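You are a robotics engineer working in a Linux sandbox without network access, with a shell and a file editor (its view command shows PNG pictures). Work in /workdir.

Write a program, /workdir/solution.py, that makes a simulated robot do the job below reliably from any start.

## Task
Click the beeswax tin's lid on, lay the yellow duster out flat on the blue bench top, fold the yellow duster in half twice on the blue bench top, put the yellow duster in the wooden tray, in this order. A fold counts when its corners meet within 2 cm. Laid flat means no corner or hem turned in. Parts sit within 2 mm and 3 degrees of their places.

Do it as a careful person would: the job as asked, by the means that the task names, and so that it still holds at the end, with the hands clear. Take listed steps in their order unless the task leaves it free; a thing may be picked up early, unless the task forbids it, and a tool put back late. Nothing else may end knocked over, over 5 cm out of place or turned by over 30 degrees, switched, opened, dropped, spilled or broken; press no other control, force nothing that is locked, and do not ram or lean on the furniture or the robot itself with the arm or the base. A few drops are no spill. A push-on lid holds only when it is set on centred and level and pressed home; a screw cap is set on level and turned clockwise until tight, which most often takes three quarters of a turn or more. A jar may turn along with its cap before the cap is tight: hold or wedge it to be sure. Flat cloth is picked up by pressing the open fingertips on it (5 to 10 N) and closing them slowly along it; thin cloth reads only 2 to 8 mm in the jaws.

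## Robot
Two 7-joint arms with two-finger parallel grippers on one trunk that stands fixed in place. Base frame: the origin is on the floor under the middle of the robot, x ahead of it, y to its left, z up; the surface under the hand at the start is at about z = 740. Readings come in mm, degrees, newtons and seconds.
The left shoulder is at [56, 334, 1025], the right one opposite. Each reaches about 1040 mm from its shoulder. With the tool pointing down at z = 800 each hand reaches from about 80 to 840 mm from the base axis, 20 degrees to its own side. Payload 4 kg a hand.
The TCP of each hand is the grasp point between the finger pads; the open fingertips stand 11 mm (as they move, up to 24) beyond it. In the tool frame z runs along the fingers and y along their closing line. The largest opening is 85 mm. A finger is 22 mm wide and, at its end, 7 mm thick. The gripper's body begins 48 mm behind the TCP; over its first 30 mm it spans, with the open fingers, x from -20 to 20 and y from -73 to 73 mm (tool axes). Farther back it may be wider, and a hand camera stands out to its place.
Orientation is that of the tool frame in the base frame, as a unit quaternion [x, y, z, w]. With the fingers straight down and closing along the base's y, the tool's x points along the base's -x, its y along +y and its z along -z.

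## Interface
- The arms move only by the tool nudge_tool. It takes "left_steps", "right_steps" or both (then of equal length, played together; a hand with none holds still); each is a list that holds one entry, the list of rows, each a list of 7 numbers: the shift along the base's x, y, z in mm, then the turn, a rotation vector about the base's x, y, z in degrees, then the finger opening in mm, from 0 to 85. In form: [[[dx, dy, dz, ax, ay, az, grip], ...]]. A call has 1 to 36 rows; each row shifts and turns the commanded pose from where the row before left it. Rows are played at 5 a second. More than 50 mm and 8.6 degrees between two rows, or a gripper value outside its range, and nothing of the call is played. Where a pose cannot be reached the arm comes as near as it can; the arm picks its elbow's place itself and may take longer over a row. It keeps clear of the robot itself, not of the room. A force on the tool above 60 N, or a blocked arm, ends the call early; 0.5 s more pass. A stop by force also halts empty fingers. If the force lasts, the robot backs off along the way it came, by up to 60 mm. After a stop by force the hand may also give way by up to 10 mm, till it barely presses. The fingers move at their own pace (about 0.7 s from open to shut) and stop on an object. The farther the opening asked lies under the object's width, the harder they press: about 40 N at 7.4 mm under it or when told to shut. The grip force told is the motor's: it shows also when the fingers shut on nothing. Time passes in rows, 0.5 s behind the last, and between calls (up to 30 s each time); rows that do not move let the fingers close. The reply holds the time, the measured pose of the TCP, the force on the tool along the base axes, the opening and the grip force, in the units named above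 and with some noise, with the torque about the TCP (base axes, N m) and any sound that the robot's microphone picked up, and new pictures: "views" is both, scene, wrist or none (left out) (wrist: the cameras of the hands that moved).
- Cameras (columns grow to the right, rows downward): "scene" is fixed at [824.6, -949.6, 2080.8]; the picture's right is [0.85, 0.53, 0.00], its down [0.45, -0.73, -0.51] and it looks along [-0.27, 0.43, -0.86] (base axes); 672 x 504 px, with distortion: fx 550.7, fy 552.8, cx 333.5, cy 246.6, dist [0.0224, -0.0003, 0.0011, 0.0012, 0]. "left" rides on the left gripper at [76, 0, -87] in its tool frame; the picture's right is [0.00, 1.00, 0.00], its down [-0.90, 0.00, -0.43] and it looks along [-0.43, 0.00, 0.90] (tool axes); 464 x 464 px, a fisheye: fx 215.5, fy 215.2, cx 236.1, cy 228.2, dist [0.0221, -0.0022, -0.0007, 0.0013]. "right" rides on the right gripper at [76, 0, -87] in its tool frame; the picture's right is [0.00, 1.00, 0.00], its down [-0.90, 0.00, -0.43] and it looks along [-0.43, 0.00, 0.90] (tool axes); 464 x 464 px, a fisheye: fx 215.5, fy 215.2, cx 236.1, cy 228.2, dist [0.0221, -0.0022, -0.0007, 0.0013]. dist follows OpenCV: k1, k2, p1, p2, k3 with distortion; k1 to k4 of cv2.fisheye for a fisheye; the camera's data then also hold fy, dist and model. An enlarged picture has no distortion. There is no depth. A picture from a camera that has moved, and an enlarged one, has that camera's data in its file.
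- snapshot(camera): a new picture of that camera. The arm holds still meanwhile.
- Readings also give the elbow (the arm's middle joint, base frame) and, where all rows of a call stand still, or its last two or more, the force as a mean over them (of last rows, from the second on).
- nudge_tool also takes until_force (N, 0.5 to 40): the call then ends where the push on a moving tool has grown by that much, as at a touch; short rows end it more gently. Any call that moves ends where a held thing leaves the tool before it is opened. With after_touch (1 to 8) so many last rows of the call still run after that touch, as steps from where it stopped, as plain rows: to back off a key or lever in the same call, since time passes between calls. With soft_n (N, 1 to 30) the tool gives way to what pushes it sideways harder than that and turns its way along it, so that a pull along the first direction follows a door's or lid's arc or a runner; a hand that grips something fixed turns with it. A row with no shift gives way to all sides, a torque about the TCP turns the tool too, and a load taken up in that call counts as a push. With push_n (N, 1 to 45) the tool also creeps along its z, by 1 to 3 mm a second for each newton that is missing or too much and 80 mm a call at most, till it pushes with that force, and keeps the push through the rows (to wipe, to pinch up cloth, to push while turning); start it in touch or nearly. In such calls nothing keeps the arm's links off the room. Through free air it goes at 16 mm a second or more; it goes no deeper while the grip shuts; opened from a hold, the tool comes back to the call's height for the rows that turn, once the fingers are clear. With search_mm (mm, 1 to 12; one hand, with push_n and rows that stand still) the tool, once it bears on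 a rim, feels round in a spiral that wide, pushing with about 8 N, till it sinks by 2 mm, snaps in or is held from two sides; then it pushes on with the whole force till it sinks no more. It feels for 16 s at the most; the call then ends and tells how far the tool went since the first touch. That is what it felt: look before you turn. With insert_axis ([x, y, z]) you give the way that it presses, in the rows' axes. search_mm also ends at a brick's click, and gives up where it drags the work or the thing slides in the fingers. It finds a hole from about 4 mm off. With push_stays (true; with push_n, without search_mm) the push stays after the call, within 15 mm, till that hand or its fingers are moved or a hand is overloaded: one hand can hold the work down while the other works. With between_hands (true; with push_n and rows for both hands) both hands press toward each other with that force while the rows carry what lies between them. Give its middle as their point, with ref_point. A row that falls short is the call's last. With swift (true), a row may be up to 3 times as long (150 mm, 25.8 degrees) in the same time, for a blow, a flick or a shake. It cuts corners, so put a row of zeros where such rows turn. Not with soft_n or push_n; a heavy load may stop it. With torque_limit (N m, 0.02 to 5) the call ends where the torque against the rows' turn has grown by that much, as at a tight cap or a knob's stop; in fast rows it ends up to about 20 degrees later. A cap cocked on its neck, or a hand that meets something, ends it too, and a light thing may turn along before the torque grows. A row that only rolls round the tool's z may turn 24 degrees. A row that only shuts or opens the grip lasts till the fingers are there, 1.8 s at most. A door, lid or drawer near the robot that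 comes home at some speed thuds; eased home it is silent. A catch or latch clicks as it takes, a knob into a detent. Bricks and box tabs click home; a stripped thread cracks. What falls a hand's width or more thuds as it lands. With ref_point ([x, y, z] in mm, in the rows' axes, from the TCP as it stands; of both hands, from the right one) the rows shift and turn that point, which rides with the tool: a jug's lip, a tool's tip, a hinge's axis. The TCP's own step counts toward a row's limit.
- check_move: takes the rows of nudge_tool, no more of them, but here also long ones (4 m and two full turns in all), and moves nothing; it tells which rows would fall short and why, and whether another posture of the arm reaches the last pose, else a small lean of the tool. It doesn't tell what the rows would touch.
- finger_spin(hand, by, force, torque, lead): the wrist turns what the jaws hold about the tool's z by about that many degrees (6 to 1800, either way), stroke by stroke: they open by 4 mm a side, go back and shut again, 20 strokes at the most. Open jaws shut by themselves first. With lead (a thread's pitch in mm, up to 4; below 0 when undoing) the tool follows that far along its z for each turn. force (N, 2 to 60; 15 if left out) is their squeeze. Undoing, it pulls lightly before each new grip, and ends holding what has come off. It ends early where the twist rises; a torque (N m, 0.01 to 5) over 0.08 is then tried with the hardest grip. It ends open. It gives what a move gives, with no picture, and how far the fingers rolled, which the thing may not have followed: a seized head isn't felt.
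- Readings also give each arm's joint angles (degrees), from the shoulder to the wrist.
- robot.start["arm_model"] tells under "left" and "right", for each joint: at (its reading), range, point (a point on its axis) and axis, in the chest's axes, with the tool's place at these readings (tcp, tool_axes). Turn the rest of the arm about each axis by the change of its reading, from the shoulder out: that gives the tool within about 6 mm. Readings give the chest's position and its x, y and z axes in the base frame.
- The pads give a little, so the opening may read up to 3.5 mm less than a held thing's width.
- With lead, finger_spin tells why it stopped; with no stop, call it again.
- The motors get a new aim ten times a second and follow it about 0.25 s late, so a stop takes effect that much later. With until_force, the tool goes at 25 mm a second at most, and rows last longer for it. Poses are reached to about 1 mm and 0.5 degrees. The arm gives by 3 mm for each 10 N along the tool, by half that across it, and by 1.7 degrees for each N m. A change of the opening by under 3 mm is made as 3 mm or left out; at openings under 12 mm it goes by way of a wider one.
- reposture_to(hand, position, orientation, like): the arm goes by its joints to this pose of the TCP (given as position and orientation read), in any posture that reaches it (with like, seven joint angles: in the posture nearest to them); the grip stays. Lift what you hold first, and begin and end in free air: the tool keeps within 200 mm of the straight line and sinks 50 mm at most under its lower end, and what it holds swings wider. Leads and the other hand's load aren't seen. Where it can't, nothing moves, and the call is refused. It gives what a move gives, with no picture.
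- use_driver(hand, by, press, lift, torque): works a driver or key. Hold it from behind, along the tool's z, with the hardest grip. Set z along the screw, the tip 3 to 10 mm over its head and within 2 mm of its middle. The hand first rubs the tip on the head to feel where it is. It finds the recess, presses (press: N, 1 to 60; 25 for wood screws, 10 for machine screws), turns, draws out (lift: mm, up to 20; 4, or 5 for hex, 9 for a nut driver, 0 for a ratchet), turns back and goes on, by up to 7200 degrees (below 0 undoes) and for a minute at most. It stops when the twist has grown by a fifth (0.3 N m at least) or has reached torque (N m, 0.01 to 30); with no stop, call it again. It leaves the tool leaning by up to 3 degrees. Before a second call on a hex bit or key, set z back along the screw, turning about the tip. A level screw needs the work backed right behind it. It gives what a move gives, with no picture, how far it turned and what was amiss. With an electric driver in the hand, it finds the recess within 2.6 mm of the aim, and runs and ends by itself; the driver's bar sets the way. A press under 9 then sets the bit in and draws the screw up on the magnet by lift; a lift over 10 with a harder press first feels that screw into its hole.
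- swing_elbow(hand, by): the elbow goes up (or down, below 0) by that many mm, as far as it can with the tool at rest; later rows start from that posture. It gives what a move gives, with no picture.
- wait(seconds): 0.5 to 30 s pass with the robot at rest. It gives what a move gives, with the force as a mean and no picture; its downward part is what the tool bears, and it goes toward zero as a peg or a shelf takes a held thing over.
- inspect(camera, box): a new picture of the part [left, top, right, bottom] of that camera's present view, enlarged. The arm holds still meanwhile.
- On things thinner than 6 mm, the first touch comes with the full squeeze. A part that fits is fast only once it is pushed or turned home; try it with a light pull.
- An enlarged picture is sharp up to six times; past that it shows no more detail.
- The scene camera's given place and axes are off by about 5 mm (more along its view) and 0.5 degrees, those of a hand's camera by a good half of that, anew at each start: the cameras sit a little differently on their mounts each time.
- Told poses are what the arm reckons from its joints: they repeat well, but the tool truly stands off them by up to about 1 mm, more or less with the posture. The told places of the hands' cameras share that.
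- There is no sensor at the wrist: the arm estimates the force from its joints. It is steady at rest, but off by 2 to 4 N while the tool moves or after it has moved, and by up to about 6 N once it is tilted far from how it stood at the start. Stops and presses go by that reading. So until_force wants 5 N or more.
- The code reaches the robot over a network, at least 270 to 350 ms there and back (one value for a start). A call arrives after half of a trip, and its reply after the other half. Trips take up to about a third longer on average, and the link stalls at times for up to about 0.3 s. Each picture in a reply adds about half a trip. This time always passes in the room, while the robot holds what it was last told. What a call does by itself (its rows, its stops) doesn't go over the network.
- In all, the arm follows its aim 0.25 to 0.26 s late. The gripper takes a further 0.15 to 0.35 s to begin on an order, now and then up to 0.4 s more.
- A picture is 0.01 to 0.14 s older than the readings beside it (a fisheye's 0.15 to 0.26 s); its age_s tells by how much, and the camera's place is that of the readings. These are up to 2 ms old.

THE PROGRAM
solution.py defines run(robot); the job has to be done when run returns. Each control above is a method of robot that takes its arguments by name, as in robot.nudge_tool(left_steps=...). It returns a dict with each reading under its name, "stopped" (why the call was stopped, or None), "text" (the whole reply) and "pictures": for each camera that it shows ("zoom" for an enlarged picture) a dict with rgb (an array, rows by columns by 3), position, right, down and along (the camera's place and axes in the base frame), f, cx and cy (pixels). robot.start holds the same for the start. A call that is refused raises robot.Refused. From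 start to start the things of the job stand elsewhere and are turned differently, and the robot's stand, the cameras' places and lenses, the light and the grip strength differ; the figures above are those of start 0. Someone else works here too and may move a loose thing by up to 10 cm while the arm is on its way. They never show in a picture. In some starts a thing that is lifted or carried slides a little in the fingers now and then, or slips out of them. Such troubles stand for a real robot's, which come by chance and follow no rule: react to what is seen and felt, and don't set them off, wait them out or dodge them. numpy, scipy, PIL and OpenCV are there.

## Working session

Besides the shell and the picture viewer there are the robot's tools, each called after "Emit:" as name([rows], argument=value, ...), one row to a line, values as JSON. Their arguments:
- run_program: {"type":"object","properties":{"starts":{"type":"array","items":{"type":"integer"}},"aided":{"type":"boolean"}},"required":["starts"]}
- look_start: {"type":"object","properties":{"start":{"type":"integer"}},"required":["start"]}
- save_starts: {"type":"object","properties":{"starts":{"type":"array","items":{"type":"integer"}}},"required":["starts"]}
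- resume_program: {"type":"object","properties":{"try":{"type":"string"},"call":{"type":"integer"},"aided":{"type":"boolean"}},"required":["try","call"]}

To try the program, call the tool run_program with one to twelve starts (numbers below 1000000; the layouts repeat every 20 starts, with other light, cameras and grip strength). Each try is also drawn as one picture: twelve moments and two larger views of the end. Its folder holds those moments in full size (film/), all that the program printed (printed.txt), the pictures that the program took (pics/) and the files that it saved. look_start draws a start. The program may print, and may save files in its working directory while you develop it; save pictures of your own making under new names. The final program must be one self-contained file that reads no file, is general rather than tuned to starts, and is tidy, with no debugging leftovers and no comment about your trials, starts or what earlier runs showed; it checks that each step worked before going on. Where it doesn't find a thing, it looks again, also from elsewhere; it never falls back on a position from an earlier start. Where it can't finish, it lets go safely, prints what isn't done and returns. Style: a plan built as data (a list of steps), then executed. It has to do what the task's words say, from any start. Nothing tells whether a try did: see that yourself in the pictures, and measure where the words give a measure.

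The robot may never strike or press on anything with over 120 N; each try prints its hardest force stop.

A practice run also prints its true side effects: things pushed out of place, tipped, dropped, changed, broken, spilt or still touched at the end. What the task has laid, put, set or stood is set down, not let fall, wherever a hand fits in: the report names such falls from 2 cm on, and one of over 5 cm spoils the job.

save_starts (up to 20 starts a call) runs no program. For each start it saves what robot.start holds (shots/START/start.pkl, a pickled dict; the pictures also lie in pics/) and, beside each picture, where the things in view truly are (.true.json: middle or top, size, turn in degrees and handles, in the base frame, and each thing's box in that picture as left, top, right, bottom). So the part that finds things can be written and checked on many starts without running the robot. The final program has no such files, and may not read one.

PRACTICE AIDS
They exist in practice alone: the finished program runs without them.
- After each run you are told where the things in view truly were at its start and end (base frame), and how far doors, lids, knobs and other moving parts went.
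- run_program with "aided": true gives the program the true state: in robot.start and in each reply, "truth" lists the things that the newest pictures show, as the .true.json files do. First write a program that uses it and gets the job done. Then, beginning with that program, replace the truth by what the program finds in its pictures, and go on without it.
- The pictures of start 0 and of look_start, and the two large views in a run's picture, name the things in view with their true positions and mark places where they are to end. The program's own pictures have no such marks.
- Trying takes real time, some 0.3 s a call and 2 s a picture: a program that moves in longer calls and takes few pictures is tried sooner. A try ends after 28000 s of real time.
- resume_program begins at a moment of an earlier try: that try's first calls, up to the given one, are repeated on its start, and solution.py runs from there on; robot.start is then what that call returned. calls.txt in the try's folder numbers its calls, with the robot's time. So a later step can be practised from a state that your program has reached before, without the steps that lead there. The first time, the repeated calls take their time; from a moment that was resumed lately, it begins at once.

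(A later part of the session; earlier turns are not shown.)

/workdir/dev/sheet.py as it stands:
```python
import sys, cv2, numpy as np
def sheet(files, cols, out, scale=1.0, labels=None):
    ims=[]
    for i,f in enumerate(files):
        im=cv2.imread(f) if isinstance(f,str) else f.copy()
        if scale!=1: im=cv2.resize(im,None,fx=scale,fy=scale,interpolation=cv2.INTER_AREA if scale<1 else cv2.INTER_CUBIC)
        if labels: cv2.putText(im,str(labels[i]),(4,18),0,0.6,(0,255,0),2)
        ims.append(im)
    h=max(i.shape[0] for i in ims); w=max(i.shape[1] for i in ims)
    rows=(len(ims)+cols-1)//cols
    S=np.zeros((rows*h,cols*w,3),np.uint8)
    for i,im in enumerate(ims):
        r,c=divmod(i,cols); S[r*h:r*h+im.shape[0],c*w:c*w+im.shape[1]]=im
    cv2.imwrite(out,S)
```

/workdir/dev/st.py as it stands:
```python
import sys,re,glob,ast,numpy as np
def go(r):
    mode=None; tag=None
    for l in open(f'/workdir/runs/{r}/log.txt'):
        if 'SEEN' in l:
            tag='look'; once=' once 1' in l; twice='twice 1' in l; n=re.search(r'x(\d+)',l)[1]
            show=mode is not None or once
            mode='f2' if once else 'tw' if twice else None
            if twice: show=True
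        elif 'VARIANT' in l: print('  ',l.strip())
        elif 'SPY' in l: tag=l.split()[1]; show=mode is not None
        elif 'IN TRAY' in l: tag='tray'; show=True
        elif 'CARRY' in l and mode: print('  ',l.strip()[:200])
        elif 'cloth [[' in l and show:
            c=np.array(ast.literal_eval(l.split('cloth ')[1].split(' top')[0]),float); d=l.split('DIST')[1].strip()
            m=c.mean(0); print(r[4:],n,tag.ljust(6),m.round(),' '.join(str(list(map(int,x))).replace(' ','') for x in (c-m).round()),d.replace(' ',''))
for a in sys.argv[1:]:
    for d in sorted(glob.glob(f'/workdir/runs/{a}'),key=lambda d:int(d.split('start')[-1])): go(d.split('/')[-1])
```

```bash
cd /workdir/dev; cat see.py; cat dbg.py big.py res.py
```

```text
class TopView:
    """Pictures redrawn, each over the one before, as a map of a level plane with columns along x and rows along y."""

    def __init__(self, pictures, low, high, step=1.0, height=0.0):
        self.low, self.step = np.asarray(low, float), step
        self.eye = np.asarray(pictures[0]["position"])
        self.points = np.dstack(np.meshgrid(*(np.arange(a, b, step) for a, b in zip(low, high))))
        plane = np.dstack([self.points, np.full(self.points.shape[:2], BENCH + height)])
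        self.rgb = np.zeros(plane.shape, np.uint8)
        self.seen = np.zeros(plane.shape[:2], bool)
        for picture in pictures:
            pixels = project(picture, plane).astype(np.float32)
            seen = np.all((pixels > 1) & (pixels < np.subtract(picture["rgb"].shape[1::-1], 2)), axis=-1)
            if picture.get("model") == "fisheye":
                from_middle = pixels - [picture["cx"], picture["cy"]]
                seen &= (norm(from_middle) < 215) & (from_middle[..., 1] < 24)
            rgb = cv2.remap(cv2.GaussianBlur(picture["rgb"], (0, 0), 0.5), pixels, None, cv2.INTER_LINEAR)
            shared = seen & self.seen
            gain = self.rgb[shared].sum(axis=0) / (rgb[shared].sum(axis=0) + 1.0) if shared.any() else 1.0
            self.rgb[seen] = np.clip(rgb[seen] * gain, 0, 255)
            self.seen |= seen
        hue, saturation, value = cv2.split(cv2.cvtColor(self.rgb, cv2.COLOR_RGB2HSV))
        self.blue = (hue > 82) & (hue < 118) & (saturation > 35) & (value > 25)
        self.yellow = (hue > 13) & (hue < 38) & (saturation > 125) & (value > 40)
        red, green, blue = cv2.split(self.rgb.astype(np.float32))
        self.warmth = (red - blue) / (red + blue + 10) * (green > blue - 3)

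    def place(self, pixels):
        return self.low + self.step * np.asarray(pixels, float)

    def read(self, layer, points):
        pixels = np.round((points - self.low) / self.step).astype(int)
        pixels = np.clip(pixels, 0, [layer.shape[1] - 1, layer.shape[0] - 1])
        return layer[pixels[..., 1], pixels[..., 0]]

    def depth(self, mask):
        """How far each place lies inside a mask."""
        return np.minimum(cv2.distanceTransform(mask.astype(np.uint8), cv2.DIST_L2, 5), 1e4) * self.step

    def grown(self, mask, by):
        return self.depth(~mask) <= by if by > 0 else self.depth(mask) > -by

    def behind_tin(self, place):
        """The part of the bench that the shut tin hides."""
        top = place + (place - self.eye[:2]) * SHUT_TIN / (self.eye[2] - BENCH - SHUT_TIN)
        return (norm(self.points - place) < 31) | (norm(self.points - top) < 36)

    def cloth(self, bench):
        """The duster's mask (the largest yellow patch on the bench, with its hem) and how much of the hem's red shows."""
        possible = bench.inside(self.points) > -25
        if bench.tin is not None:
            possible &= ~self.behind_tin(bench.tin)
        solid = self.grown(self.grown(self.yellow & possible, -3), 3)
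        body = largest(self.grown(solid, 7)) & solid
        around = self.grown(body, 22) & ~self.grown(body, 9) & self.seen
        if not body.any() or not around.any():
            return body, body
        if self.blue[around].mean() > 0.25:
            around &= self.blue
        yellow, ground = np.median(self.rgb[body], axis=0), np.median(self.rgb[around], axis=0)
        shares = self.rgb @ np.linalg.pinv([yellow, ground, yellow * HEM_TINT])
        shares /= np.maximum(shares.sum(axis=-1, keepdims=True), 0.2)
        coloured = (shares[..., 1] < 0.5) & (shares[..., 0] + shares[..., 2] > 0.3)
        mask = filled(largest(self.grown(body, 11) & coloured & possible))
        return mask, mask * shares[..., 2]


def largest(mask):
    count, labels, stats, _ = cv2.connectedComponentsWithStats(mask.astype(np.uint8))
    return labels == 1 + np.argmax(stats[1:, cv2.CC_STAT_AREA]) if count > 1 else mask


def contours(mask):
    found, _ = cv2.findContours(mask.astype(np.uint8), cv2.RETR_EXTERNAL, cv2.CHAIN_APPROX_NONE)
    return [contour[:, 0] for contour in found]


def filled(mask):
    return cv2.fillPoly(np.zeros(mask.shape, np.uint8), contours(mask), 1) > 0 if mask.any() else mask


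Disc = namedtuple("Disc", "place lettered")


def find_discs(picture, bench, around, height, reach=320.0):
    """The round, warm-coloured tops in view, the nearest first: the tin's plain wax and the lid's lettered label."""
    view = TopView([picture], around - reach, around + reach, 1.5, height)
    warm = filled((view.warmth > 0.1) & (bench.inside(view.points) > -25))
    depth = view.depth(warm)
    peaks, count = ndimage.label((depth == ndimage.maximum_filter(depth, 27)) & (depth > 18) & (depth < 34))
    value = view.rgb.max(axis=-1)
    print_shade = cv2.morphologyEx(value, cv2.MORPH_BLACKHAT, np.ones((9, 9), np.uint8)) / (value + 1.0)
    circle = heading(np.arange(0, 360, 10)).T
    discs = []
    for label in range(1, count + 1):
        place = view.points[peaks == label].mean(axis=0)
        ring = place + circle * (depth[peaks == label].max() + 11)
        if view.read(view.seen & ~warm, ring).mean() > 0.72 and all(norm(place - disc.place) > 30 for disc in discs):
            discs.append(Disc(place, bool(np.percentile(print_shade[norm(view.points - place) < 16], 90) > 0.13)))
    return sorted(discs, key=lambda disc: norm(disc.place - around))


def disc_middle(picture, near, height):
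    """The exact middle of a warm-coloured top, from a circle fitted to its edge."""
    view = TopView([picture], near - 42, near + 42, 0.25, height)
    level = np.median(view.warmth[norm(view.points - near) < 15])
    top = filled(largest(view.grown(view.grown(view.warmth > max(level / 2, 0.05), -2), 2)))
    if top.sum() * view.step ** 2 < 1000:
        raise Setback("the tin or its lid is not where it was seen")
    edge = view.place(contours(top)[0]) - near
    fits = np.ones(len(edge), bool)
    for _ in range(6):
        solution = np.linalg.lstsq(np.c_[2 * edge[fits], np.ones(fits.sum())], norm(edge[fits]) ** 2, rcond=None)[0]
        miss = abs(norm(edge - solution[:2]) - np.sqrt(solution[2] + solution[:2] @ solution[:2]))
        fits = miss <= max(np.percentile(miss, 70), 0.3)
    return near + solution[:2]


Tray = namedtuple("Tray", "centre yaw match")


def find_tray(picture, around):
    """The square that best has wood just inside its edge and blue bench just outside."""
    view = TopView([picture], around - 300, around + 300, 3.0, TRAY_RIM)
    contrast = (view.seen & (view.warmth > 0.03)).astype(np.float32) - (view.seen & view.blue)
    offsets = np.dstack(np.meshgrid(*[np.arange(-62, 63) * view.step] * 2))
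    trays = []
    for yaw in range(-44, 46, 2):
        beyond = np.maximum(abs(offsets @ heading(yaw)), abs(offsets @ heading(yaw + 90))) - TRAY / 2
        rim = -np.sign(beyond) * (abs(beyond) < 12)
        match = cv2.filter2D(contrast, -1, rim / abs(rim).sum(), borderType=cv2.BORDER_CONSTANT)
        _, best, _, pixel = cv2.minMaxLoc(match)
        trays.append(Tray(view.place(pixel), yaw, best))
    return max(trays, key=lambda tray: tray.match)


Edge = namedtuple("Edge", "middle inward length hemmed")
Hem = namedtuple("Hem", "points cornered")  # the points run with the cloth on their left; is each end a corner?


class Duster:
    """The duster as one view from above shows it. Its outline runs anticlockwise."""

    SPACING = 4.0

    def __init__(self, view, bench):
        self.view = view
        self.mask, tint = view.cloth(bench)
        self.red = tint > 0.3
        self.area = self.mask.sum() * view.step ** 2
        if self.area < 8000:
            raise Setback("the duster is not in view")
        self.centre = view.points[self.mask].mean(axis=0)
        self.depth = view.depth(self.mask)
        contour = ndimage.gaussian_filter1d(view.place(contours(self.mask)[0][::-1]), 1.5, axis=0, mode="wrap")
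        travel = np.r_[0, np.cumsum(norm(np.diff(contour, axis=0)))]
        self.outline = contour[np.searchsorted(travel, np.arange(0, travel[-1], self.SPACING))]
        self.hemmed = ndimage.median_filter(view.read(view.grown(self.red, 4.5), self.outline), 5, mode="wrap")
        self.inner_hem = self.red & view.grown(self.mask, -11)
        self.redness = cv2.GaussianBlur(np.clip(4 * tint - 0.5, 0, 1), (0, 0), 1.5 / view.step)

    def angles(self, reach):
        """The inner angle at each point of the outline, and the direction that halves it."""
        ahead, behind = (np.roll(self.outline, shift, axis=0) - self.outline for shift in (-reach, reach))
        ahead, behind = (np.degrees(np.arctan2(way[:, 1], way[:, 0])) for way in (ahead, behind))
        inner = (behind - ahead) % 360
        return inner, ahead + inner / 2

    def rays(self, points, azimuths, length):
        """How red it is at steps along rays from points."""
        steps = heading(azimuths).T[:, None] * np.linspace(3, length, 8)[:, None]
        return self.view.read(self.redness, points[..., None, None, :] + steps)

    def hem_corners(self):
        """Where two hems meet square: the place and the hems' azimuths, with the cloth between them anticlockwise."""
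        points = self.view.points[self.redness > 0.4]
        reds = np.sort(self.rays(points, np.arange(0, 360, 10), 26), axis=-1)
        arms = reds[..., :3].mean(axis=-1) - 0.8 * np.roll(reds[..., 1:7].mean(axis=-1), 18, axis=1)
        scores = np.stack([np.minimum(arms, np.roll(arms, -gap, axis=1)) for gap in range(7, 12)], axis=-1)
        found = []
        while scores.size and scores.max() > 0.3:
            index, first, gap = np.unravel_index(scores.argmax(), scores.shape)
            point, legs = points[index], np.array([first, first + 7 + gap]) * 10.0
            scores[norm(points - point) < 20] = 0
            outer, inner = sorted(self.view.read(self.depth, point + heading(legs).T * 24))
            doubles_back = self.view.read(self.depth, point) < 8 and outer < 7 and inner > 14
            if self.view.read(self.mask, point + heading(legs.mean()) * 20) and not doubles_back:
                found.append((point, legs))
        return found

    def trace(self, point, way):
        """Follow a hem for as long as it runs on without a bend."""
        points, ways = [point], [way]
        turns = np.arange(-21, 22, 7)
        while len(points) < 90:
            scores = self.rays(points[-1], ways[-1] + turns, 12).mean(axis=-1) - 0.002 * abs(turns)
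            way = ways[-1] + turns[np.argmax(scores)]
            if scores.max() < 0.25 or abs(way - np.median(ways[-16:])) > 36 or abs(way - np.median(ways[:10])) > 55:
                break
            points.append(points[-1] + self.SPACING * heading(way))
            ways.append(way)
        return points

    def hems(self):
        """The lengths of hem of which it is plain on which side their cloth lies."""
        runs = []
        for point, (first, second) in self.hem_corners:
            runs += [self.trace(point, first), self.trace(point, second)[::-1]]
        angles, inward = self.angles(5)
        for index in np.flatnonzero(self.hemmed & (abs(angles - 180) < 15))[::3]:
            point = self.outline[index] + heading(inward[index]) * 2
            if all(norm(run - point).min() > 8 for run in runs):
                runs.append(self.trace(point, inward[index] + 90)[:0:-1] + self.trace(point, inward[index] - 90))
        hems = []
        for run in sorted(map(np.array, runs), key=len, reverse=True):
            if len(run) > 20 and all(norm(hem.points - run[len(run) // 2]).min() > 6 for hem in hems):
                near = [[point for point, _ in self.hem_corners if norm(point - end) < 14] for end in run[[0, -1]]]
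                run[[0, -1]] = [points[0] if points else end for points, end in zip(near, run[[0, -1]])]
                hems.append(Hem(run, [bool(points) for points in near]))
        return hems

    def seams(self):
        """Where one layer ends on another, as a line of hem or of shadow shows."""
        green = cv2.GaussianBlur(self.view.rgb[..., 1].astype(np.float32), (0, 0), 1.0)
        dark = cv2.morphologyEx(green, cv2.MORPH_BLACKHAT, np.ones((13, 13), np.uint8))
        return (self.red | (dark > 0.16 * (green + dark + 1))) & self.view.grown(self.mask, -7)

    def doubt(self, bite):
        """How much speaks against a bite taking just one layer: seams between the fingers, or a fold close by."""
        patch = bite.span(3, 24)[:, None] + np.outer(np.linspace(-11, 11, 7), across(bite.way))
        crossed = self.view.read(self.seams, patch[3:]).any(axis=0).mean()
        folds = self.outline[~self.hemmed]
        from_fold = norm(bite.span()[:, None] - folds).min(initial=99.0)
        return 90 * crossed + 300 * (1 - self.view.read(self.mask, patch[4:]).mean()) + 1.6 * max(45 - from_fold, 0)

    def tips(self):
        """Places that may be corners: each with its way inward and the chance that it is one."""
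        angles, halfway = self.angles(9)
        tips = [(point, heading(legs.mean()), 1.0 if self.view.read(self.depth, point) < 12 else 0.55)
                for point, legs in self.hem_corners]
        for index in np.flatnonzero((angles == ndimage.minimum_filter1d(angles, 13, mode="wrap")) & (angles < 150)):
            hems = sum(self.hemmed.take(index + side * np.arange(2, 11), mode="wrap").mean() > 0.7 for side in (1, -1))
            chance = np.interp(angles[index], *[([0, 150], [0, 0]), ([65, 85], [0.6, 0.2]), ([110, 150], [0.85, 0.2])][hems])
            if all(norm(point - self.outline[index]) > 16 for point, _ in self.hem_corners):
                tips.append((self.outline[index], heading(halfway[index]), chance))
        return tips

    def corners(self):
        """The four corners of the rectangle that the outline comes nearest to, anticlockwise."""
        box = cv2.boxPoints(cv2.minAreaRect(self.outline.astype(np.float32)))
        box = box[np.argsort([azimuth(corner - self.centre) for corner in box])]
        return np.array([self.outline[np.argmax(self.outline @ unit(unit(corner - box[i - 1]) + unit(corner - box[i - 3])))]
                         for i, corner in enumerate(box)])

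    def worst_corner(self):
        """The corner of that rectangle which the outline fills least."""
        box = cv2.boxPoints(cv2.minAreaRect(self.outline.astype(np.float32)))
        return max(box, key=lambda corner: norm(self.outline - corner).min())

    def edges(self):
        """The sides between those corners, each as the line that its middle part follows."""
        corners = self.corners()
        edges = []
        for first, second in zip(corners, np.roll(corners, -1, axis=0)):
            middle, along, length = (first + second) / 2, unit(second - first), norm(second - first)
            ahead, inward = (self.outline - middle) @ along, (self.outline - middle) @ across(along)
            on_edge = (abs(inward) < 25) & (abs(ahead) < 0.4 * length)
            slope, offset = np.polyfit(ahead[on_edge], inward[on_edge], 1) if on_edge.sum() > 5 else (0.0, 0.0)
            edges.append(Edge(middle + across(along) * offset, unit(across(along) - along * slope), length,
                              self.hemmed[on_edge].sum() / max(on_edge.sum(), 1)))
        return edges

    def chord(self, point, way):
        """Where a line through a point enters the duster and where it leaves."""
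        line = point + np.outer(np.arange(-380.0, 380.0), way)
        return line[np.flatnonzero(self.view.read(self.mask, line))[[0, -1]]]

    def flaps(self, least=10.0):
        """Hem that lies turned in on top: for each piece, its innermost point and the edge next to that."""
        depth = self.depth * self.red
        labels, count = ndimage.label(depth > least)
        found = []
        for label in range(1, count + 1):
            if (labels == label).sum() * self.view.step ** 2 > 15:
                tip = self.view.points[ndimage.maximum_position(depth, labels, label)]
                found.append((tip, self.outline[np.argmin(norm(self.outline - tip))]))
        return sorted(found, key=lambda flap: -norm(flap[0] - flap[1]))

    def is_rectangle(self, length, width, short_by, long_by):
        corners = self.corners()
        sides = np.sort(norm(corners - np.roll(corners, 1, axis=0))) - [width, width, length, length]
        diagonals = norm(corners[:2] - corners[2:]) - np.hypot(length, width)
        return (-short_by < sides.min() and sides.max() < long_by and diagonals.min() > -1.3 * short_by
                and self.area > (length - short_by / 2) * (width - short_by / 2))

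    def overhangs(self, bench):
        """Whether it lies open with one hem hanging over the bench's front edge."""
        ys = self.outline[self.outline[:, 0] < bench.front + 10, 1]
        return self.area > 0.55 * DUSTER ** 2 and len(ys) > 0 and np.ptp(ys) > 220

    def is_packet(self):
        return 0.85 * np.prod(cv2.minAreaRect(self.outline.astype(np.float32))[1]) < self.area < 0.6 * DUSTER ** 2

    def lies_in(self, tray):
        return max(abs((self.outline - tray.centre) @ heading(tray.yaw + turn)).max() for turn in (0, 90)) < TRAY / 2 - 3

    def lies_flat(self):
        return self.is_rectangle(DUSTER, DUSTER, 10, 25) and self.hemmed.mean() > 0.96 and not self.flaps(11)

    def folded_once(self):
        return self.is_rectangle(DUSTER, DUSTER / 2, 25, 22) and not self.flaps(16)

    def folded_twice(self):
        return self.is_rectangle(DUSTER / 2, DUSTER / 2, 24, 24) and not self.flaps(28)


class Bench:
    """A map of where the bench top is bare, kept up from the pictures of the hand cameras."""

    LOW, HIGH, STEP = (150.0, -800.0), (1110.0, 800.0), 4.0

    def __init__(self, pictures):
        views = [TopView([picture], self.LOW, self.HIGH, self.STEP) for picture in pictures]
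        top = largest(np.any([view.blue & view.seen for view in views], axis=0))
        if top.sum() * self.STEP ** 2 < 100000:
            raise Setback("the bench top is not in view")
        x, y = views[0].points[..., 0], views[0].points[..., 1]
        self.front = float(np.percentile(x[0, top.argmax(axis=1)][top.sum(axis=1) > 20], 45))
        self.ends = np.percentile(y[top & (x < self.front + 300)], [0.2, 99.8])
        self.tin = None
        self.bare = abs(y - self.ends.mean()) < 290
        for picture in pictures:
            self.update(picture)

    def spot(self, back, aside):
        """The place that lies so far back from the middle of the front edge, and so far to the left."""
        return np.array([self.front + back, self.ends.mean() + aside])

    def inside(self, points):
        """How far points lie inside the bench top's edges."""
        x, y = points[..., 0], points[..., 1]
        return np.min([x - self.front, self.front + BENCH_DEPTH - x, y - self.ends[0], self.ends[1] - y], axis=0)

    def update(self, picture):
        if self.tin is not None:
            discs = find_discs(picture, self, self.tin, SHUT_TIN, 170.0)
            self.tin = next((disc.place for disc in discs if disc.lettered), self.tin)
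        view = self.view = TopView([picture], self.LOW, self.HIGH, self.STEP)
        cloth = view.cloth(self)[0]
        fresh = view.seen & ~view.grown(cloth, 8) if cloth.sum() * self.STEP ** 2 > 8000 else view.seen
        self.bare[fresh] = view.grown(view.grown(view.blue, 8), -8)[fresh]
        self.bare |= view.seen & ~fresh & ~view.grown(view.grown(~self.bare, -45), 70)
        free = self.bare | (self.inside(view.points) < 12)
        if self.tin is not None:
            free &= norm(view.points - self.tin) > 32
        self.distances = view.depth(free)

    def room(self, points):
        """How far points lie from the other things on the bench."""
        return self.view.read(self.distances, points)

    def clearance(self, points):
        """How far points lie from those things and from the edges."""
        return np.minimum(self.room(points), self.inside(points))




# ======== development only
import os, pickle, time, inspect as _insp, traceback
np.set_printoptions(precision=1, suppress=True, linewidth=200)
LOG=open('log.txt','w'); TRUTH={}; COUNT=[0,0]; LAST={}
def log(*a): print(*a,file=LOG,flush=True)
def cloth():
    t=TRUTH.get('yellow duster')
    if t and 'own_corners' in t:
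        c=np.array(t['own_corners']); d=[int(round(norm(c[i]-c[j]))) for i,j in ((0,1),(1,2),(2,3),(3,0),(0,2),(1,3))]
        log('   cloth',c.astype(int).tolist(),'top',t['top_z'],'open',t['lies_open'],'DIST',d)
_call=Arms.call
def _logged(self,control,**kw):
    for t in self.state.get('truth') or []: TRUTH.setdefault(t['name'],t)
    who=next((f.function for f in _insp.stack(0)[1:] if f.function not in ('call','play','move','stay','can_move','lower','lift','<lambda>','<listcomp>','<dictcomp>')),'')
    COUNT[1]+=1
    rep=_call(self,control,**kw); L=self.state
    for t in rep.get('truth') or []: TRUTH[t['name']]=t
    if control=='check_move': log('   check:',' | '.join(l[:200] for l in rep['text'].split('\n') if not l.startswith(('left_','right_','chest','time'))))
    elif control in ('snapshot','inspect'): LAST[control]=next(iter(rep['pictures'].values()))
    else:
        log(f"[{who}] t={L['time']} #{COUNT[1]} real={time.time()%10000:.0f}",*[f"{h[0]}:{L[h+'_position']} F{L[h+'_force']} T{L[h+'_ft_torque']} g{L[h+'_finger_gap']}/{L[h+'_grip_force']}" for h in HANDS],*[np.round(L[h+'_joint angles']).astype(int) for h in HANDS])
        for l in rep.get('text','').split('\n'):
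            if not l.startswith(('left_','right_','chest','time')) and l.strip() and 'allow a turn' not in l: log('     >',l[:260])
    return rep
Arms.call=_logged
def frame(im,size=560):
    k=min(1,size/max(im.shape[:2])); im=cv2.resize(im,None,fx=k,fy=k); o=np.zeros((size,size,3),np.uint8); o[:im.shape[0],:im.shape[1]]=im; return o
def hook(cls,name,after=None,before=None):
    f=getattr(cls,name)
    def g(self,*a,**k):
        if before:
            try: before(self,*a,**k)
            except Exception: log(traceback.format_exc())
        r=f(self,*a,**k)
        if after:
            try: after(self,r,*a,**k)
            except Exception: log(traceback.format_exc())
        return r
    setattr(cls,name,g)
_tv=TopView.__init__
def _tvi(self,pictures,*a,**k): _tv(self,pictures,*a,**k); self._src=(pictures,a,k)
TopView.__init__=_tvi
def _look(self,D):
    if D is LAST.get('D'): return
    LAST['D']=D; c=D.corners(); COUNT[0]+=1; LAST['n']=f'x{COUNT[0]:03d}_look'
    log('   SEEN %s #%d area %.2f hemmed %.2f flaps %s flat %d once %d twice %d'%(LAST['n'],COUNT[1],D.area/DUSTER**2,D.hemmed.mean(),[int(norm(a-b)) for a,b in D.flaps()],D.lies_flat(),D.folded_once(),D.folded_twice()),norm(c-np.roll(c,1,0)),c.ravel()); cloth()
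    b=self.station.bench
    pickle.dump((D.view._src,dict(front=b.front,ends=b.ends,tin=b.tin,bare=b.bare,distances=b.distances),dict(TRUTH)),open(LAST['n']+'.pkl','wb'))
    cv2.imwrite(LAST['n']+'.png',frame(draw(D))[...,::-1])
hook(Laundry,'look',_look)
def _carry(self,c,_):
    log('   CARRY',LAST.get('kind'),'turn %.0f width %.0f'%(c.turn,c.width or 0),*[f'{h} bite {b.point} az {azimuth(b.way):.0f} yaw {c.poses[h].yaw:.0f} lean {c.poses[h].lean} -> {c.route[-1][h].tip} yaw {c.route[-1][h].yaw:.0f};' for h,b in c.bites.items()])
    cv2.imwrite(LAST['n']+'.png',frame(draw(LAST['D'],[(b.span()[0],b.span()[-1]) for b in c.bites.values()]))[...,::-1])
    LAST['carry']=c
hook(Laundry,'first_possible',_carry)
SPY=[False,0]
def spy(L,tag):
    if not SPY[0]: return
    st=L.station; c=LAST['carry']; m=np.mean([st.pose(h).tip for h in c.bites],axis=0); m[2]=(m[2]+BENCH)/2
    u=project(st.robot.start['pictures']['scene'] if 'scene' in st.robot.start['pictures'] else SCENE[0],m); w=75 if max(norm(o) for o in c.offsets.values())>100 else 55
    box=[int(v) for v in np.clip([u[0]-w,u[1]-w*.75,u[0]+w,u[1]+w*.75],0,[671,503,671,503])]
    im=st.call('inspect',camera='scene',box=box)['pictures']['zoom']['rgb']; SPY[1]+=1
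    cv2.imwrite(f"{LAST['n'][:4]}_s{SPY[1]:02d}_{tag}.jpg",im[...,::-1]); log('   SPY',tag); cloth()
SCENE=[]
hook(Laundry,'pinch',lambda s,r,*a: spy(s,'pinch'))
hook(Laundry,'follow',lambda s,r,*a: spy(s,'landed'))
for name in ('fold_once','fold_again','put_away','spread','slide_in'):
    hook(Laundry,name,None,lambda s,*a,name=name: (SPY.__setitem__(0,name in SPIED),LAST.__setitem__('kind',name)))
SPIED=['fold_again','put_away']
hook(Laundry,'stretch',lambda s,r,c: log('   STRETCH taut',r,'width %.0f'%c.width))
hook(Laundry,'set_down',None,lambda s,c,*a: log('   LAY','forward' if c.ahead[0]<-.99 and len(c.bites)==2 else 'other'))
hook(Station,'reposture',lambda s,r,h,p: log('   REPOSTURE',h))
hook(Laundry,'has_moved',lambda s,r,*a: log('   MOVED?',r))
hook(Laundry,'find_tray',lambda s,r: log('   TRAY',r,TRUTH.get('duster tray')))
hook(Laundry,'is_put_away',lambda s,r,D: log('   IN TRAY',r))
def tt(n): return (TRUTH.get(n) or {}).get('centre'),(TRUTH.get(n) or {}).get('tilt')
hook(Tin,'look',lambda s,r: log('   TINLOOK',r,'true',tt('beeswax tin'),tt('beeswax lid')))
hook(Tin,'sight',lambda s,r,p,h,l: log('   SIGHT lettered',l,r[0],'true',tt('beeswax lid' if l else 'beeswax tin')))
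hook(Tin,'seat',lambda s,r,p: log('   SEAT',r))
hook(Tin,'press_home',lambda s,r,p: log('   TOP',r))
hook(Station,'calibrate',lambda s,r,h,*a: log('   CALIB',h,s.camera_error.get(h)))
hook(Station,'survey',lambda s,r,_: log('   BENCH',s.bench.front,s.bench.ends,TRUTH.get('blue bench top')))
hook(Station,'make_safe',None,lambda s: log('   SETBACK',traceback.format_exc().strip().split('\n')[-1]))
class Cap(Exception): pass
CAP=[1e9]
_run=run
def _capped(self):
    if self.station.state['time']>CAP[0]: raise Cap()
def caphook(name):
    f=getattr(Laundry,name)
    def g(self,*a,**k): _capped(self); return f(self,*a,**k)
    setattr(Laundry,name,g)
caphook('spread')
hook(Laundry,'put_away',lambda s,r,D: spy(s,'end'))
def run(robot):
    try: _run(robot)
    except Cap: print('CAP')
    except Exception: print(traceback.format_exc()); log(traceback.format_exc())
CAP[0]=400
_mp=make_plan
def make_plan(st):
    p=_mp(st); L=p[2].look.__self__; n=[int(abs(st.robot.start['right_position'][0])*10)]
    def second(D):
        n[0]+=1; FOLD_OPENING[0]=[78.,50.][n[0]%2]; log('   VARIANT',int(FOLD_OPENING[0])); L.fold_again(D)
    p[2]=p[2]._replace(tries=99)
    p[4]=p[4]._replace(act=second)
    p[5]=p[5]._replace(tries=2)
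    return p[:1]+p[2:]
CAP[0]=0
_mp=make_plan
def make_plan(st):
    SCENE.append(st.call('snapshot',camera='scene')['pictures']['scene'])
    st.bench=Bench([st.snapshot(h) for h in HANDS]); st.bench.tin=np.array([493.,283.]); st.camera_error={'left':np.array([1.7,-.6,0])}
    p=_mp(st); p[2].look.__self__.place=np.array([545.,0]); return p[2:]
```

```bash
cd /workdir/dev; cat sj.py sh.py ld.py; ls ../runs/044_start28/ | head -80; ls ../runs/044_start28/*/ | head -40
```

```text
import glob,sys
from sheet import sheet
f=[g for r in sys.argv[3:] for g in sorted(glob.glob(f'/workdir/runs/{r}'))]
sheet(f,int(sys.argv[1]),'/workdir/dev/s.png',float(sys.argv[2]),[a.split('/')[-2].split('start')[-1]+':'+a.split('/')[-1][1:-4] for a in f]); print(len(f))
import glob,sys
from sheet import sheet
f=[]
for r in sys.argv[3:]:
    r,*rg=r.split(':'); g=sorted(glob.glob(f'/workdir/runs/{r}/x*look.png'))
    f+=g[int(rg[0])-1:int(rg[1])] if rg else g
sheet(f,int(sys.argv[1]),'/workdir/dev/s.png',float(sys.argv[2]),[a.split('/')[-2].split('start')[-1]+':'+a.split('/')[-1][1:4] for a in f]); print(len(f))
import sys,glob,pickle,time; sys.path.insert(0,'/workdir')
from solution import *
np.set_printoptions(precision=0, suppress=True, linewidth=200)
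def ld(f):
    (pics,a,k),b,T=pickle.load(open(f,'rb'))
    B=Bench.__new__(Bench); B.__dict__.update(b); B.view=TopView([pics[0]],Bench.LOW,Bench.HIGH,Bench.STEP)
    return Duster(TopView(pics,*a,**k),B),B,T
def files(*specs):
    f=[]
    for r in specs:
        r,*rg=r.split(':'); g=sorted(glob.glob(f'/workdir/runs/{r}/x*look.pkl'))
        f+=[g[int(i)-1] for i in rg[0].split(',')] if len(rg)==1 else g[int(rg[0])-1:int(rg[1])] if rg else g
    return f
def up(im): return np.ascontiguousarray(im.transpose(1,0,2)[::-1,::-1])
def grid(ims,cols,size,labels,out='/workdir/dev/s.png'):
    rows=(len(ims)+cols-1)//cols; o=np.zeros((rows*size[1],cols*size[0],3),np.uint8)
    for i,(im,l) in enumerate(zip(ims,labels)):
        k=min(size[0]/im.shape[1],size[1]/im.shape[0],1); im=cv2.resize(im,None,fx=k,fy=k,interpolation=cv2.INTER_AREA); cv2.putText(im,l,(2,14),0,0.5,(255,255,255),2)
        y,x=i//cols*size[1],i%cols*size[0]; o[y:y+im.shape[0],x:x+im.shape[1]]=im[:size[1],:size[0]]
    cv2.imwrite(out,o[...,::-1])
def lab(f): return f.split('/')[-2].split('start')[-1]+':'+f.split('/')[-1][1:4]
calls.txt
film
film.png
log.txt
pics
printed.txt
solution.py
x001_look.pkl
x001_look.png
x002_look.pkl
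x002_look.png
x003_look.pkl
x003_look.png
x004_look.pkl
x004_look.png
x005_look.pkl
x005_look.png
x006_look.pkl
x006_look.png
x007_look.pkl
x007_look.png
x007_s01_pinch.jpg
x007_s02_landed.jpg
x008_look.pkl
x008_look.png
x008_s03_pinch.jpg
x008_s04_landed.jpg
x008_s05_end.jpg
x009_look.pkl
x009_look.png
x010_look.pkl
x010_look.png
x011_look.pkl
x011_look.png
x012_look.pkl
x012_look.png
../runs/044_start28/film/:
00_0s.png
01_30s.png
02_53s.png
03_84s.png
04_111s.png
05_134s.png
06_171s.png
07_204s.png
08_260s.png
09_326s.png
10_384s.png
11_453s.png

../runs/044_start28/pics/:
000_left.json
000_left.png
000_right.json
000_right.png
000_scene.json
000_scene.png
005_left.json
005_left.png
006_right.json
006_right.png
008_right.json
008_right.png
011_left.json
011_left.png
012_zoom.json
012_zoom.png
030_left.json
030_left.png
031_zoom.json
031_zoom.png
032_zoom.json
032_zoom.png
033_zoom.json
033_zoom.png
034_zoom.json
```

```bash
cd /workdir/dev; python3 sj.py 6 0.45 '044_start28/x008_s*.jpg' '044_start24/x009_s*.jpg' '044_start38/x008_s*.jpg' '044_start30/x007_s*.jpg' '044_start35/x010_s*.jpg' '044_start34/x007_s*.jpg' '044_start33/x010_s*.jpg' '044_start31/x012_s*.jpg'; python3 -c "
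import cv2; print(cv2.imread('s.png').shape)"
```

```text
24
(912, 1812, 3)
```

View /workdir/dev/s.png

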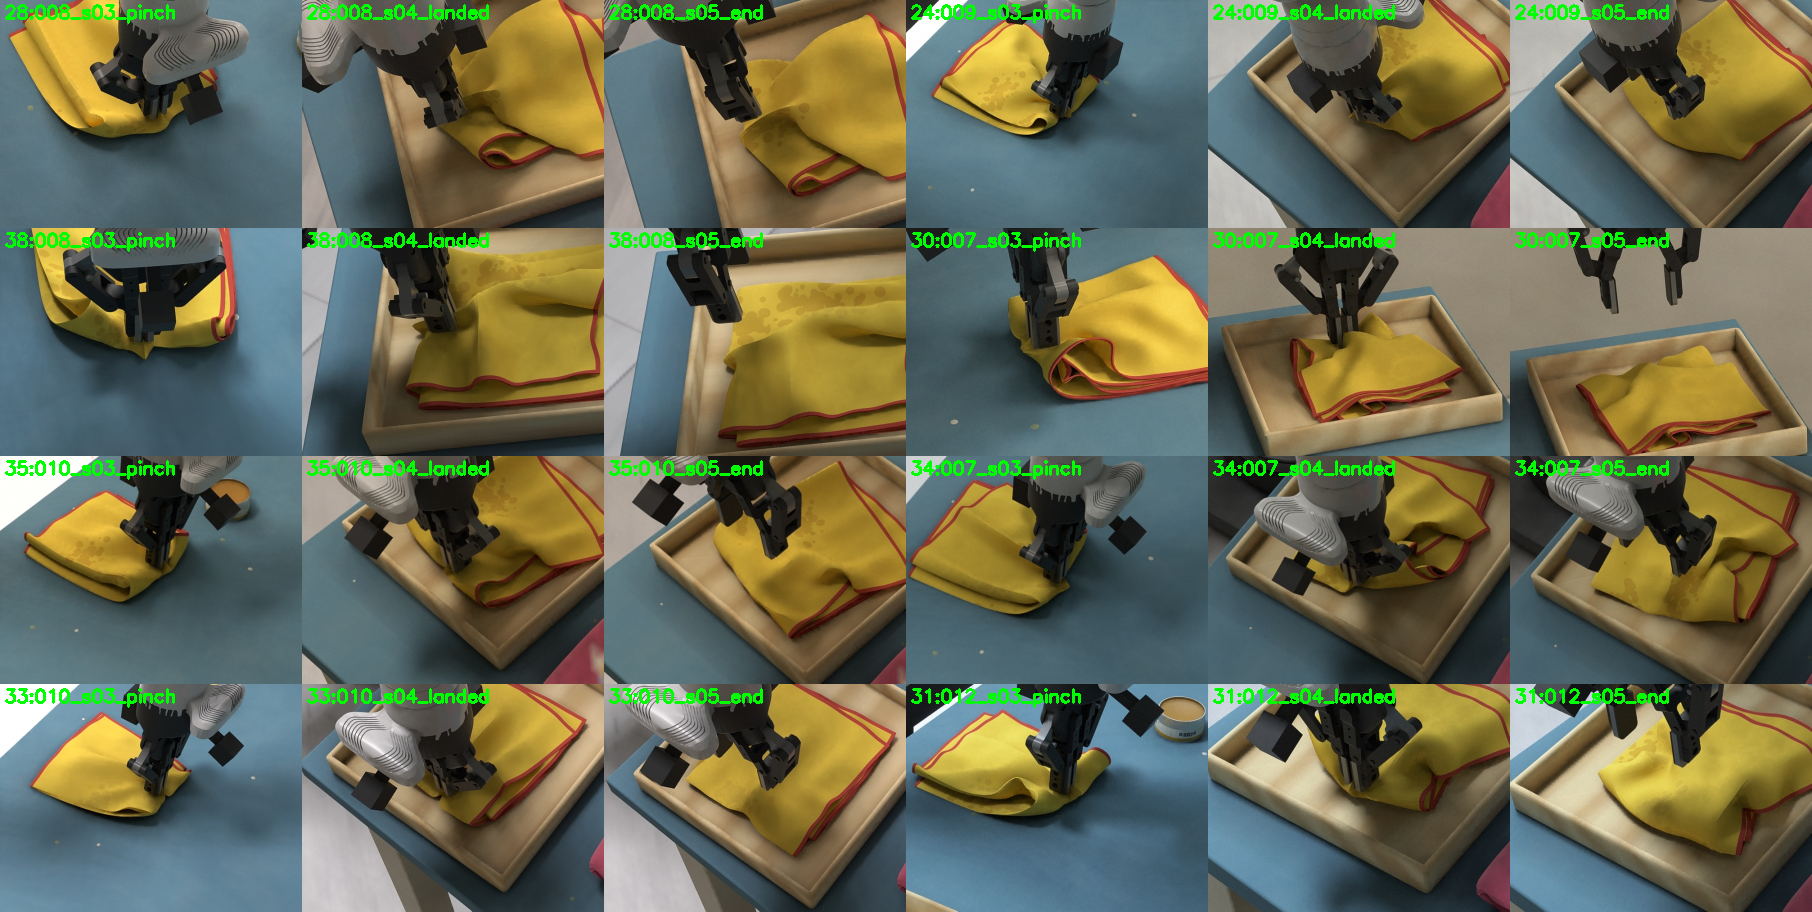

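```bash
cd /workdir/dev; python3 sj.py 6 0.45 '044_start26/x008_s*.jpg' '044_start27/x008_s*.jpg' '044_start23/x006_s*.jpg' '044_start31/x011_s*.jpg' '044_start30/x013_s*.jpg' '044_start34/x006_s*.jpg' '044_start28/x007_s*.jpg' '044_start38/x007_s*.jpg' '044_start30/x006_s*.jpg' '044_start33/x009_s*.jpg' '044_start35/x009_s*.jpg' '044_start24/x008_s*.jpg'; cp s.png s1.png; python3 sh.py 6 0.55 044_start26:9:9 044_start27:9:9 044_start23:7:7 044_start31:12:12 044_start30:14:14 044_start34:7:7 044_start28:8:8 044_start38:8:8 044_start30:7:7 044_start33:10:10 044_start35:10:10 044_start24:9:9
```

```text
24
12
```

View /workdir/dev/s1.png

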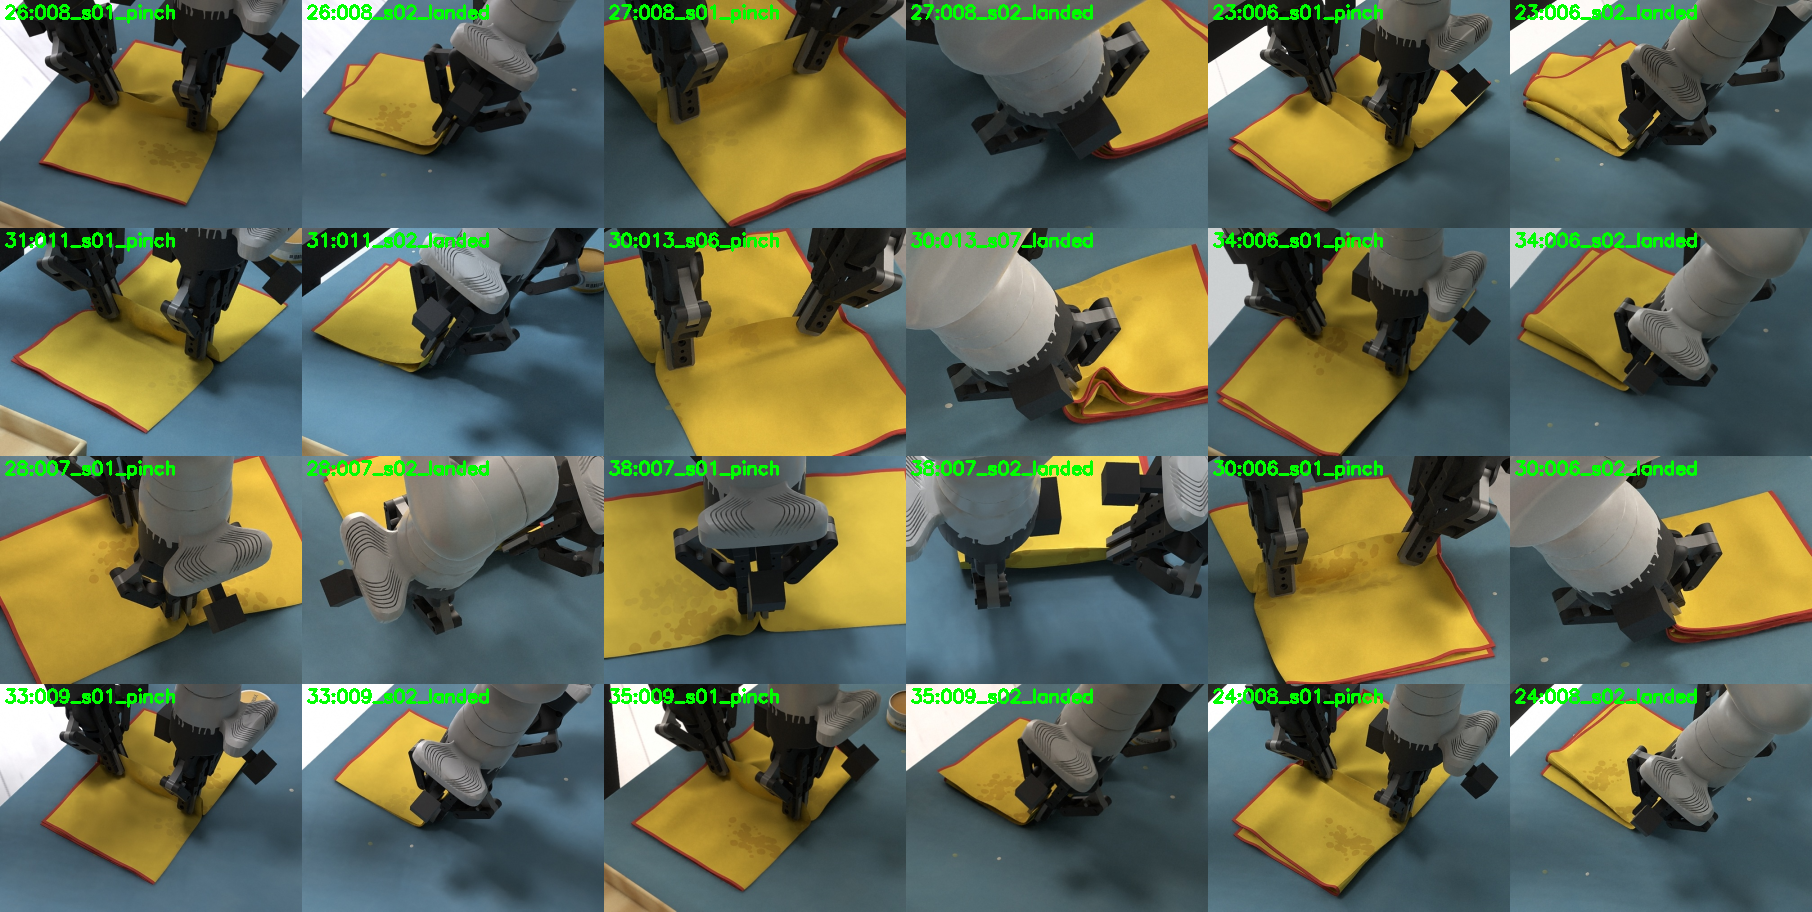

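View /workdir/dev/s.png

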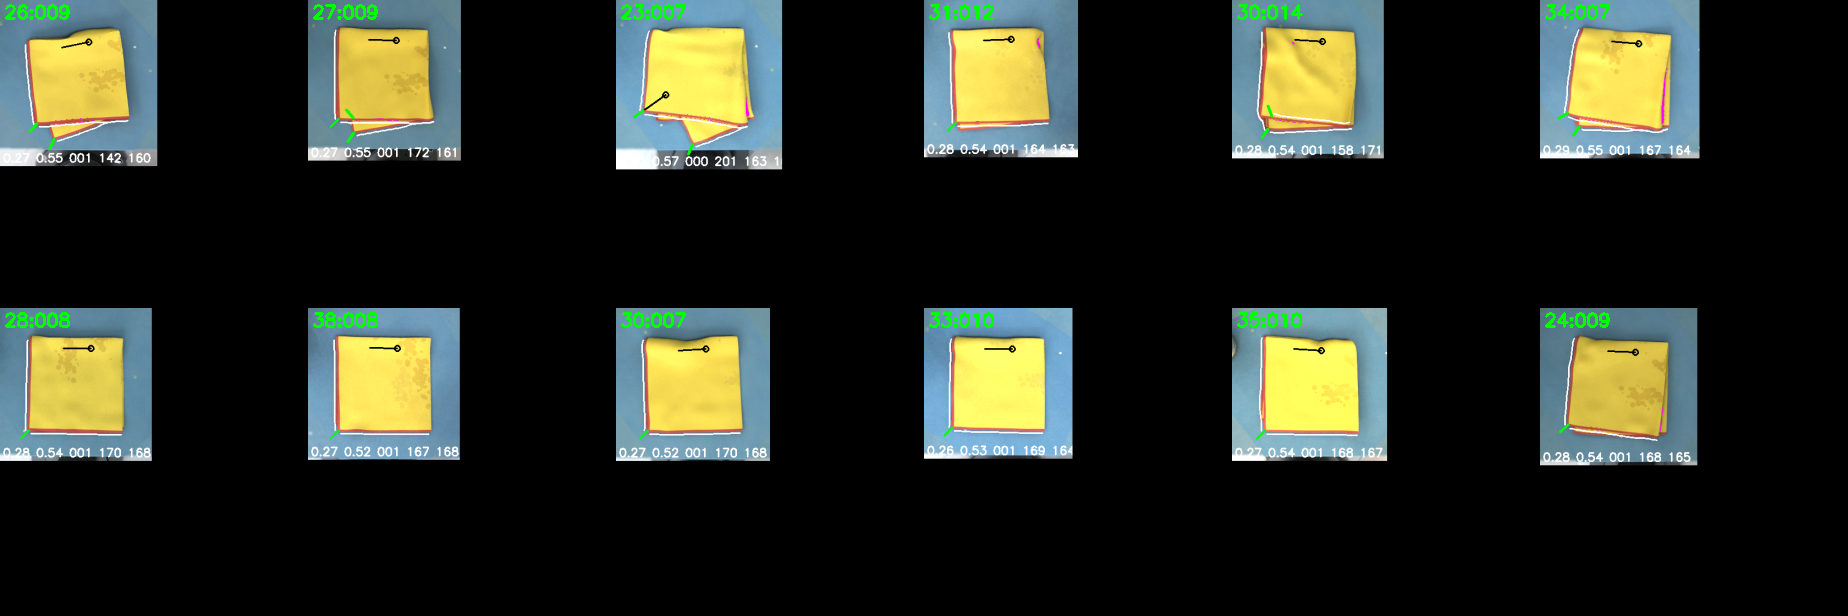

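```bash
cd /workdir/dev; python3 st.py '043_start*' | grep -B1 -A4 'CARRY put_away' | cut -c1-150; echo ======; python3 st.py '042_start*' | grep -B1 -A4 'CARRY put_away' | cut -c1-150; grep -n "def tray_carries" -A22 old5/plan.py; grep -n "def tray_carries" -A22 old4/plan.py; python3 sm.py '043_start*' | grep put_away; python3 sm.py '042_start*' | grep put_away
```

```text
start1 009 look   [428.  32. 741.] [-8,4,0] [18,-20,0] [-5,16,1] [-5,0,0] [36,44,17,6,12,30]
   CARRY put_away turn -11 width 0 right bite [496.1 -47.6] az 95 yaw 5 lean [0. 0.] -> [ 481.3 -341.4  759. ] yaw -6;
start1 009 pinch  [427.  37. 744.] [-11,1,5] [19,-22,-3] [0,23,-3] [-7,-2,0] [39,49,26,7,26,33]
start1 009 landed [ 426. -246.  751.] [-12,-9,10] [20,0,-10] [1,21,-10] [-9,-11,9] [39,28,39,4,38,36]
start1 010 look   [ 426. -245.  752.] [-12,-12,12] [20,0,-11] [0,21,-11] [-8,-10,9] [42,29,38,5,42,37]
   VARIANT 78
--
start2 008 look   [ 492. -100.  744.] [3,7,-2] [-5,-4,2] [-10,-13,-2] [11,9,2] [14,11,31,9,24,21]
   CARRY put_away turn -3 width 0 right bite [ 562.8 -192.3] az 87 yaw -3 lean [ 0. -0.] -> [ 533.1 -486.4  759. ] yaw -6;
start2 008 pinch  [502. -84. 743.] [4,7,-2] [-5,-4,1] [-10,-12,-2] [12,8,3] [15,10,30,9,24,21]
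start2 008 landed [ 460. -372.  750.] [1,0,1] [-2,-1,0] [-5,2,-4] [5,0,4] [3,6,13,5,8,8]
start2 009 look   [ 464. -391.  750.] [2,0,0] [-2,-1,0] [-4,5,-4] [5,-4,4] [4,8,15,6,9,8]
   CARRY spread turn 45 width 0 right bite [ 521. -478.] az 90 yaw 0 lean [0. 0.] -> [ 750. -240.  754.] yaw 45;
--
start9 008 look   [ 364. -220.  742.] [-13,1,-1] [-4,-17,-1] [4,5,2] [13,10,-1] [20,24,11,28,18,32]
   CARRY put_away turn -6 width 0 right bite [ 442.4 -297.3] az 102 yaw 12 lean [0. 0.] -> [ 478.  -587.9  759. ] yaw 6;
start9 008 pinch  [ 353. -226.  742.] [-14,3,-1] [-1,-15,-1] [2,1,2] [12,11,1] [22,17,14,27,16,29]
start9 008 landed [ 392. -496.  748.] [-13,6,-2] [1,-4,-2] [-1,-6,2] [13,4,2] [17,4,17,26,17,14]
start9 009 look   [ 392. -502.  748.] [-14,12,-2] [0,2,-2] [0,-21,2] [12,6,2] [17,23,30,27,36,13]
   VARIANT 50
--
start16 008 look   [345. -48. 742.] [4,0,-2] [-4,12,-2] [-3,-1,4] [3,-12,-2] [14,14,14,12,9,25]
   CARRY put_away turn -0 width 0 right bite [ 426.1 -135.3] az 94 yaw 4 lean [0. 0.] -> [ 451.6 -427.4  759. ] yaw 4;
start16 008 pinch  [347. -46. 742.] [4,1,-2] [-4,13,-2] [-4,-2,4] [3,-11,-2] [14,16,13,12,10,25]
start16 008 landed [ 367. -331.  742.] [4,1,-1] [-4,13,-1] [-4,-5,4] [3,-10,-1] [14,19,10,11,11,24]
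start16 009 look   [ 367. -388.  742.] [5,0,-2] [-3,12,-2] [-6,-4,4] [4,-8,-2] [14,18,12,9,13,22]
   VARIANT 50
======
231:def tray_carries(duster, tray):
232-    """The right hand ploughs up the last fold and slides the duster in low over the tray's rim."""
233-    way = heading(tray.yaw - 90)
234-    fold = min(duster.edges(), key=lambda edge: edge.inward @ way)
235-    first, last = duster.chord(fold.middle, fold.inward)
236-    bite = Bite(first + fold.inward * 74, fold.inward, 80.0)
237-    carry = Carry({"right": bite}, wrap(azimuth(way) - azimuth(-fold.inward)))
238-    if carry.poses:
239-        carry.go(bite.point + way * 20, 36, 0.0)
240-        for along in (-45, 35):
241-            carry.go(tray.centre + way * (along - TRAY / 2), TRAY_RIM + 15)
242-        beyond = norm(last - first) / 2 - 66
243-        yield carry.land(tray.centre + way * beyond, way, beyond, TRAY_FLOOR)
244-
245-
240:def tray_carries(duster, tray):
241-    """The right hand ploughs up the last fold, with all four layers in it, and draws the duster in over the tray's rim."""
242-    fold = min(duster.edges(), key=lambda edge: edge.hemmed + edge.inward[0])
243-    first, last = duster.chord(fold.middle, fold.inward)
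244-    bite, free = Bite(first + fold.inward * 74, fold.inward, 80.0), norm(last - first) - 74
245-    for way in (heading(tray.yaw - 90), heading(tray.yaw)):
246-        carry = Carry({"right": bite}, wrap(azimuth(way) - azimuth(-fold.inward)))
247-        if carry.poses:
248-            rim = tray.centre - way * TRAY / 2
249-            carry.go(bite.point, 40, 0.0)
250-            carry.rise(rim - way * 45, (free + 40, free + 60, free + 60, free + 60), bite.point + fold.inward * 30)
251-            for along, height in ((-45, free + 14), (20, free + 8), (60, 65)):
252-                carry.go(rim + way * along, height)
253-            carry.goal = tray.centre
254-            yield carry.land(tray.centre + way * (free - 72), way, True, TRAY_FLOOR)
 9 #155 t319 A0.25 h0.54 001 fl[13] s174,163,150,150 | o0.24 [36,44,17,6,12,30] => put_away tn-11 g7.7/21
 8 #136 t278 A0.26 h0.53 001 fl[10] s170,162,158,158 | o0.25 [14,11,31,9,24,21] => put_away tn-3 g12.8/28
 8 #133 t251 A0.26 h0.55 001 fl[17] s169,154,153,178 | o0.25 [20,24,11,28,18,32] => put_away tn-6 g5.3/30
 8 #139 t273 A0.28 h0.55 001 fl[13] s175,167,175,159 | o0.27 [14,14,14,12,9,25] => put_away tn-0 g6.2/35
```

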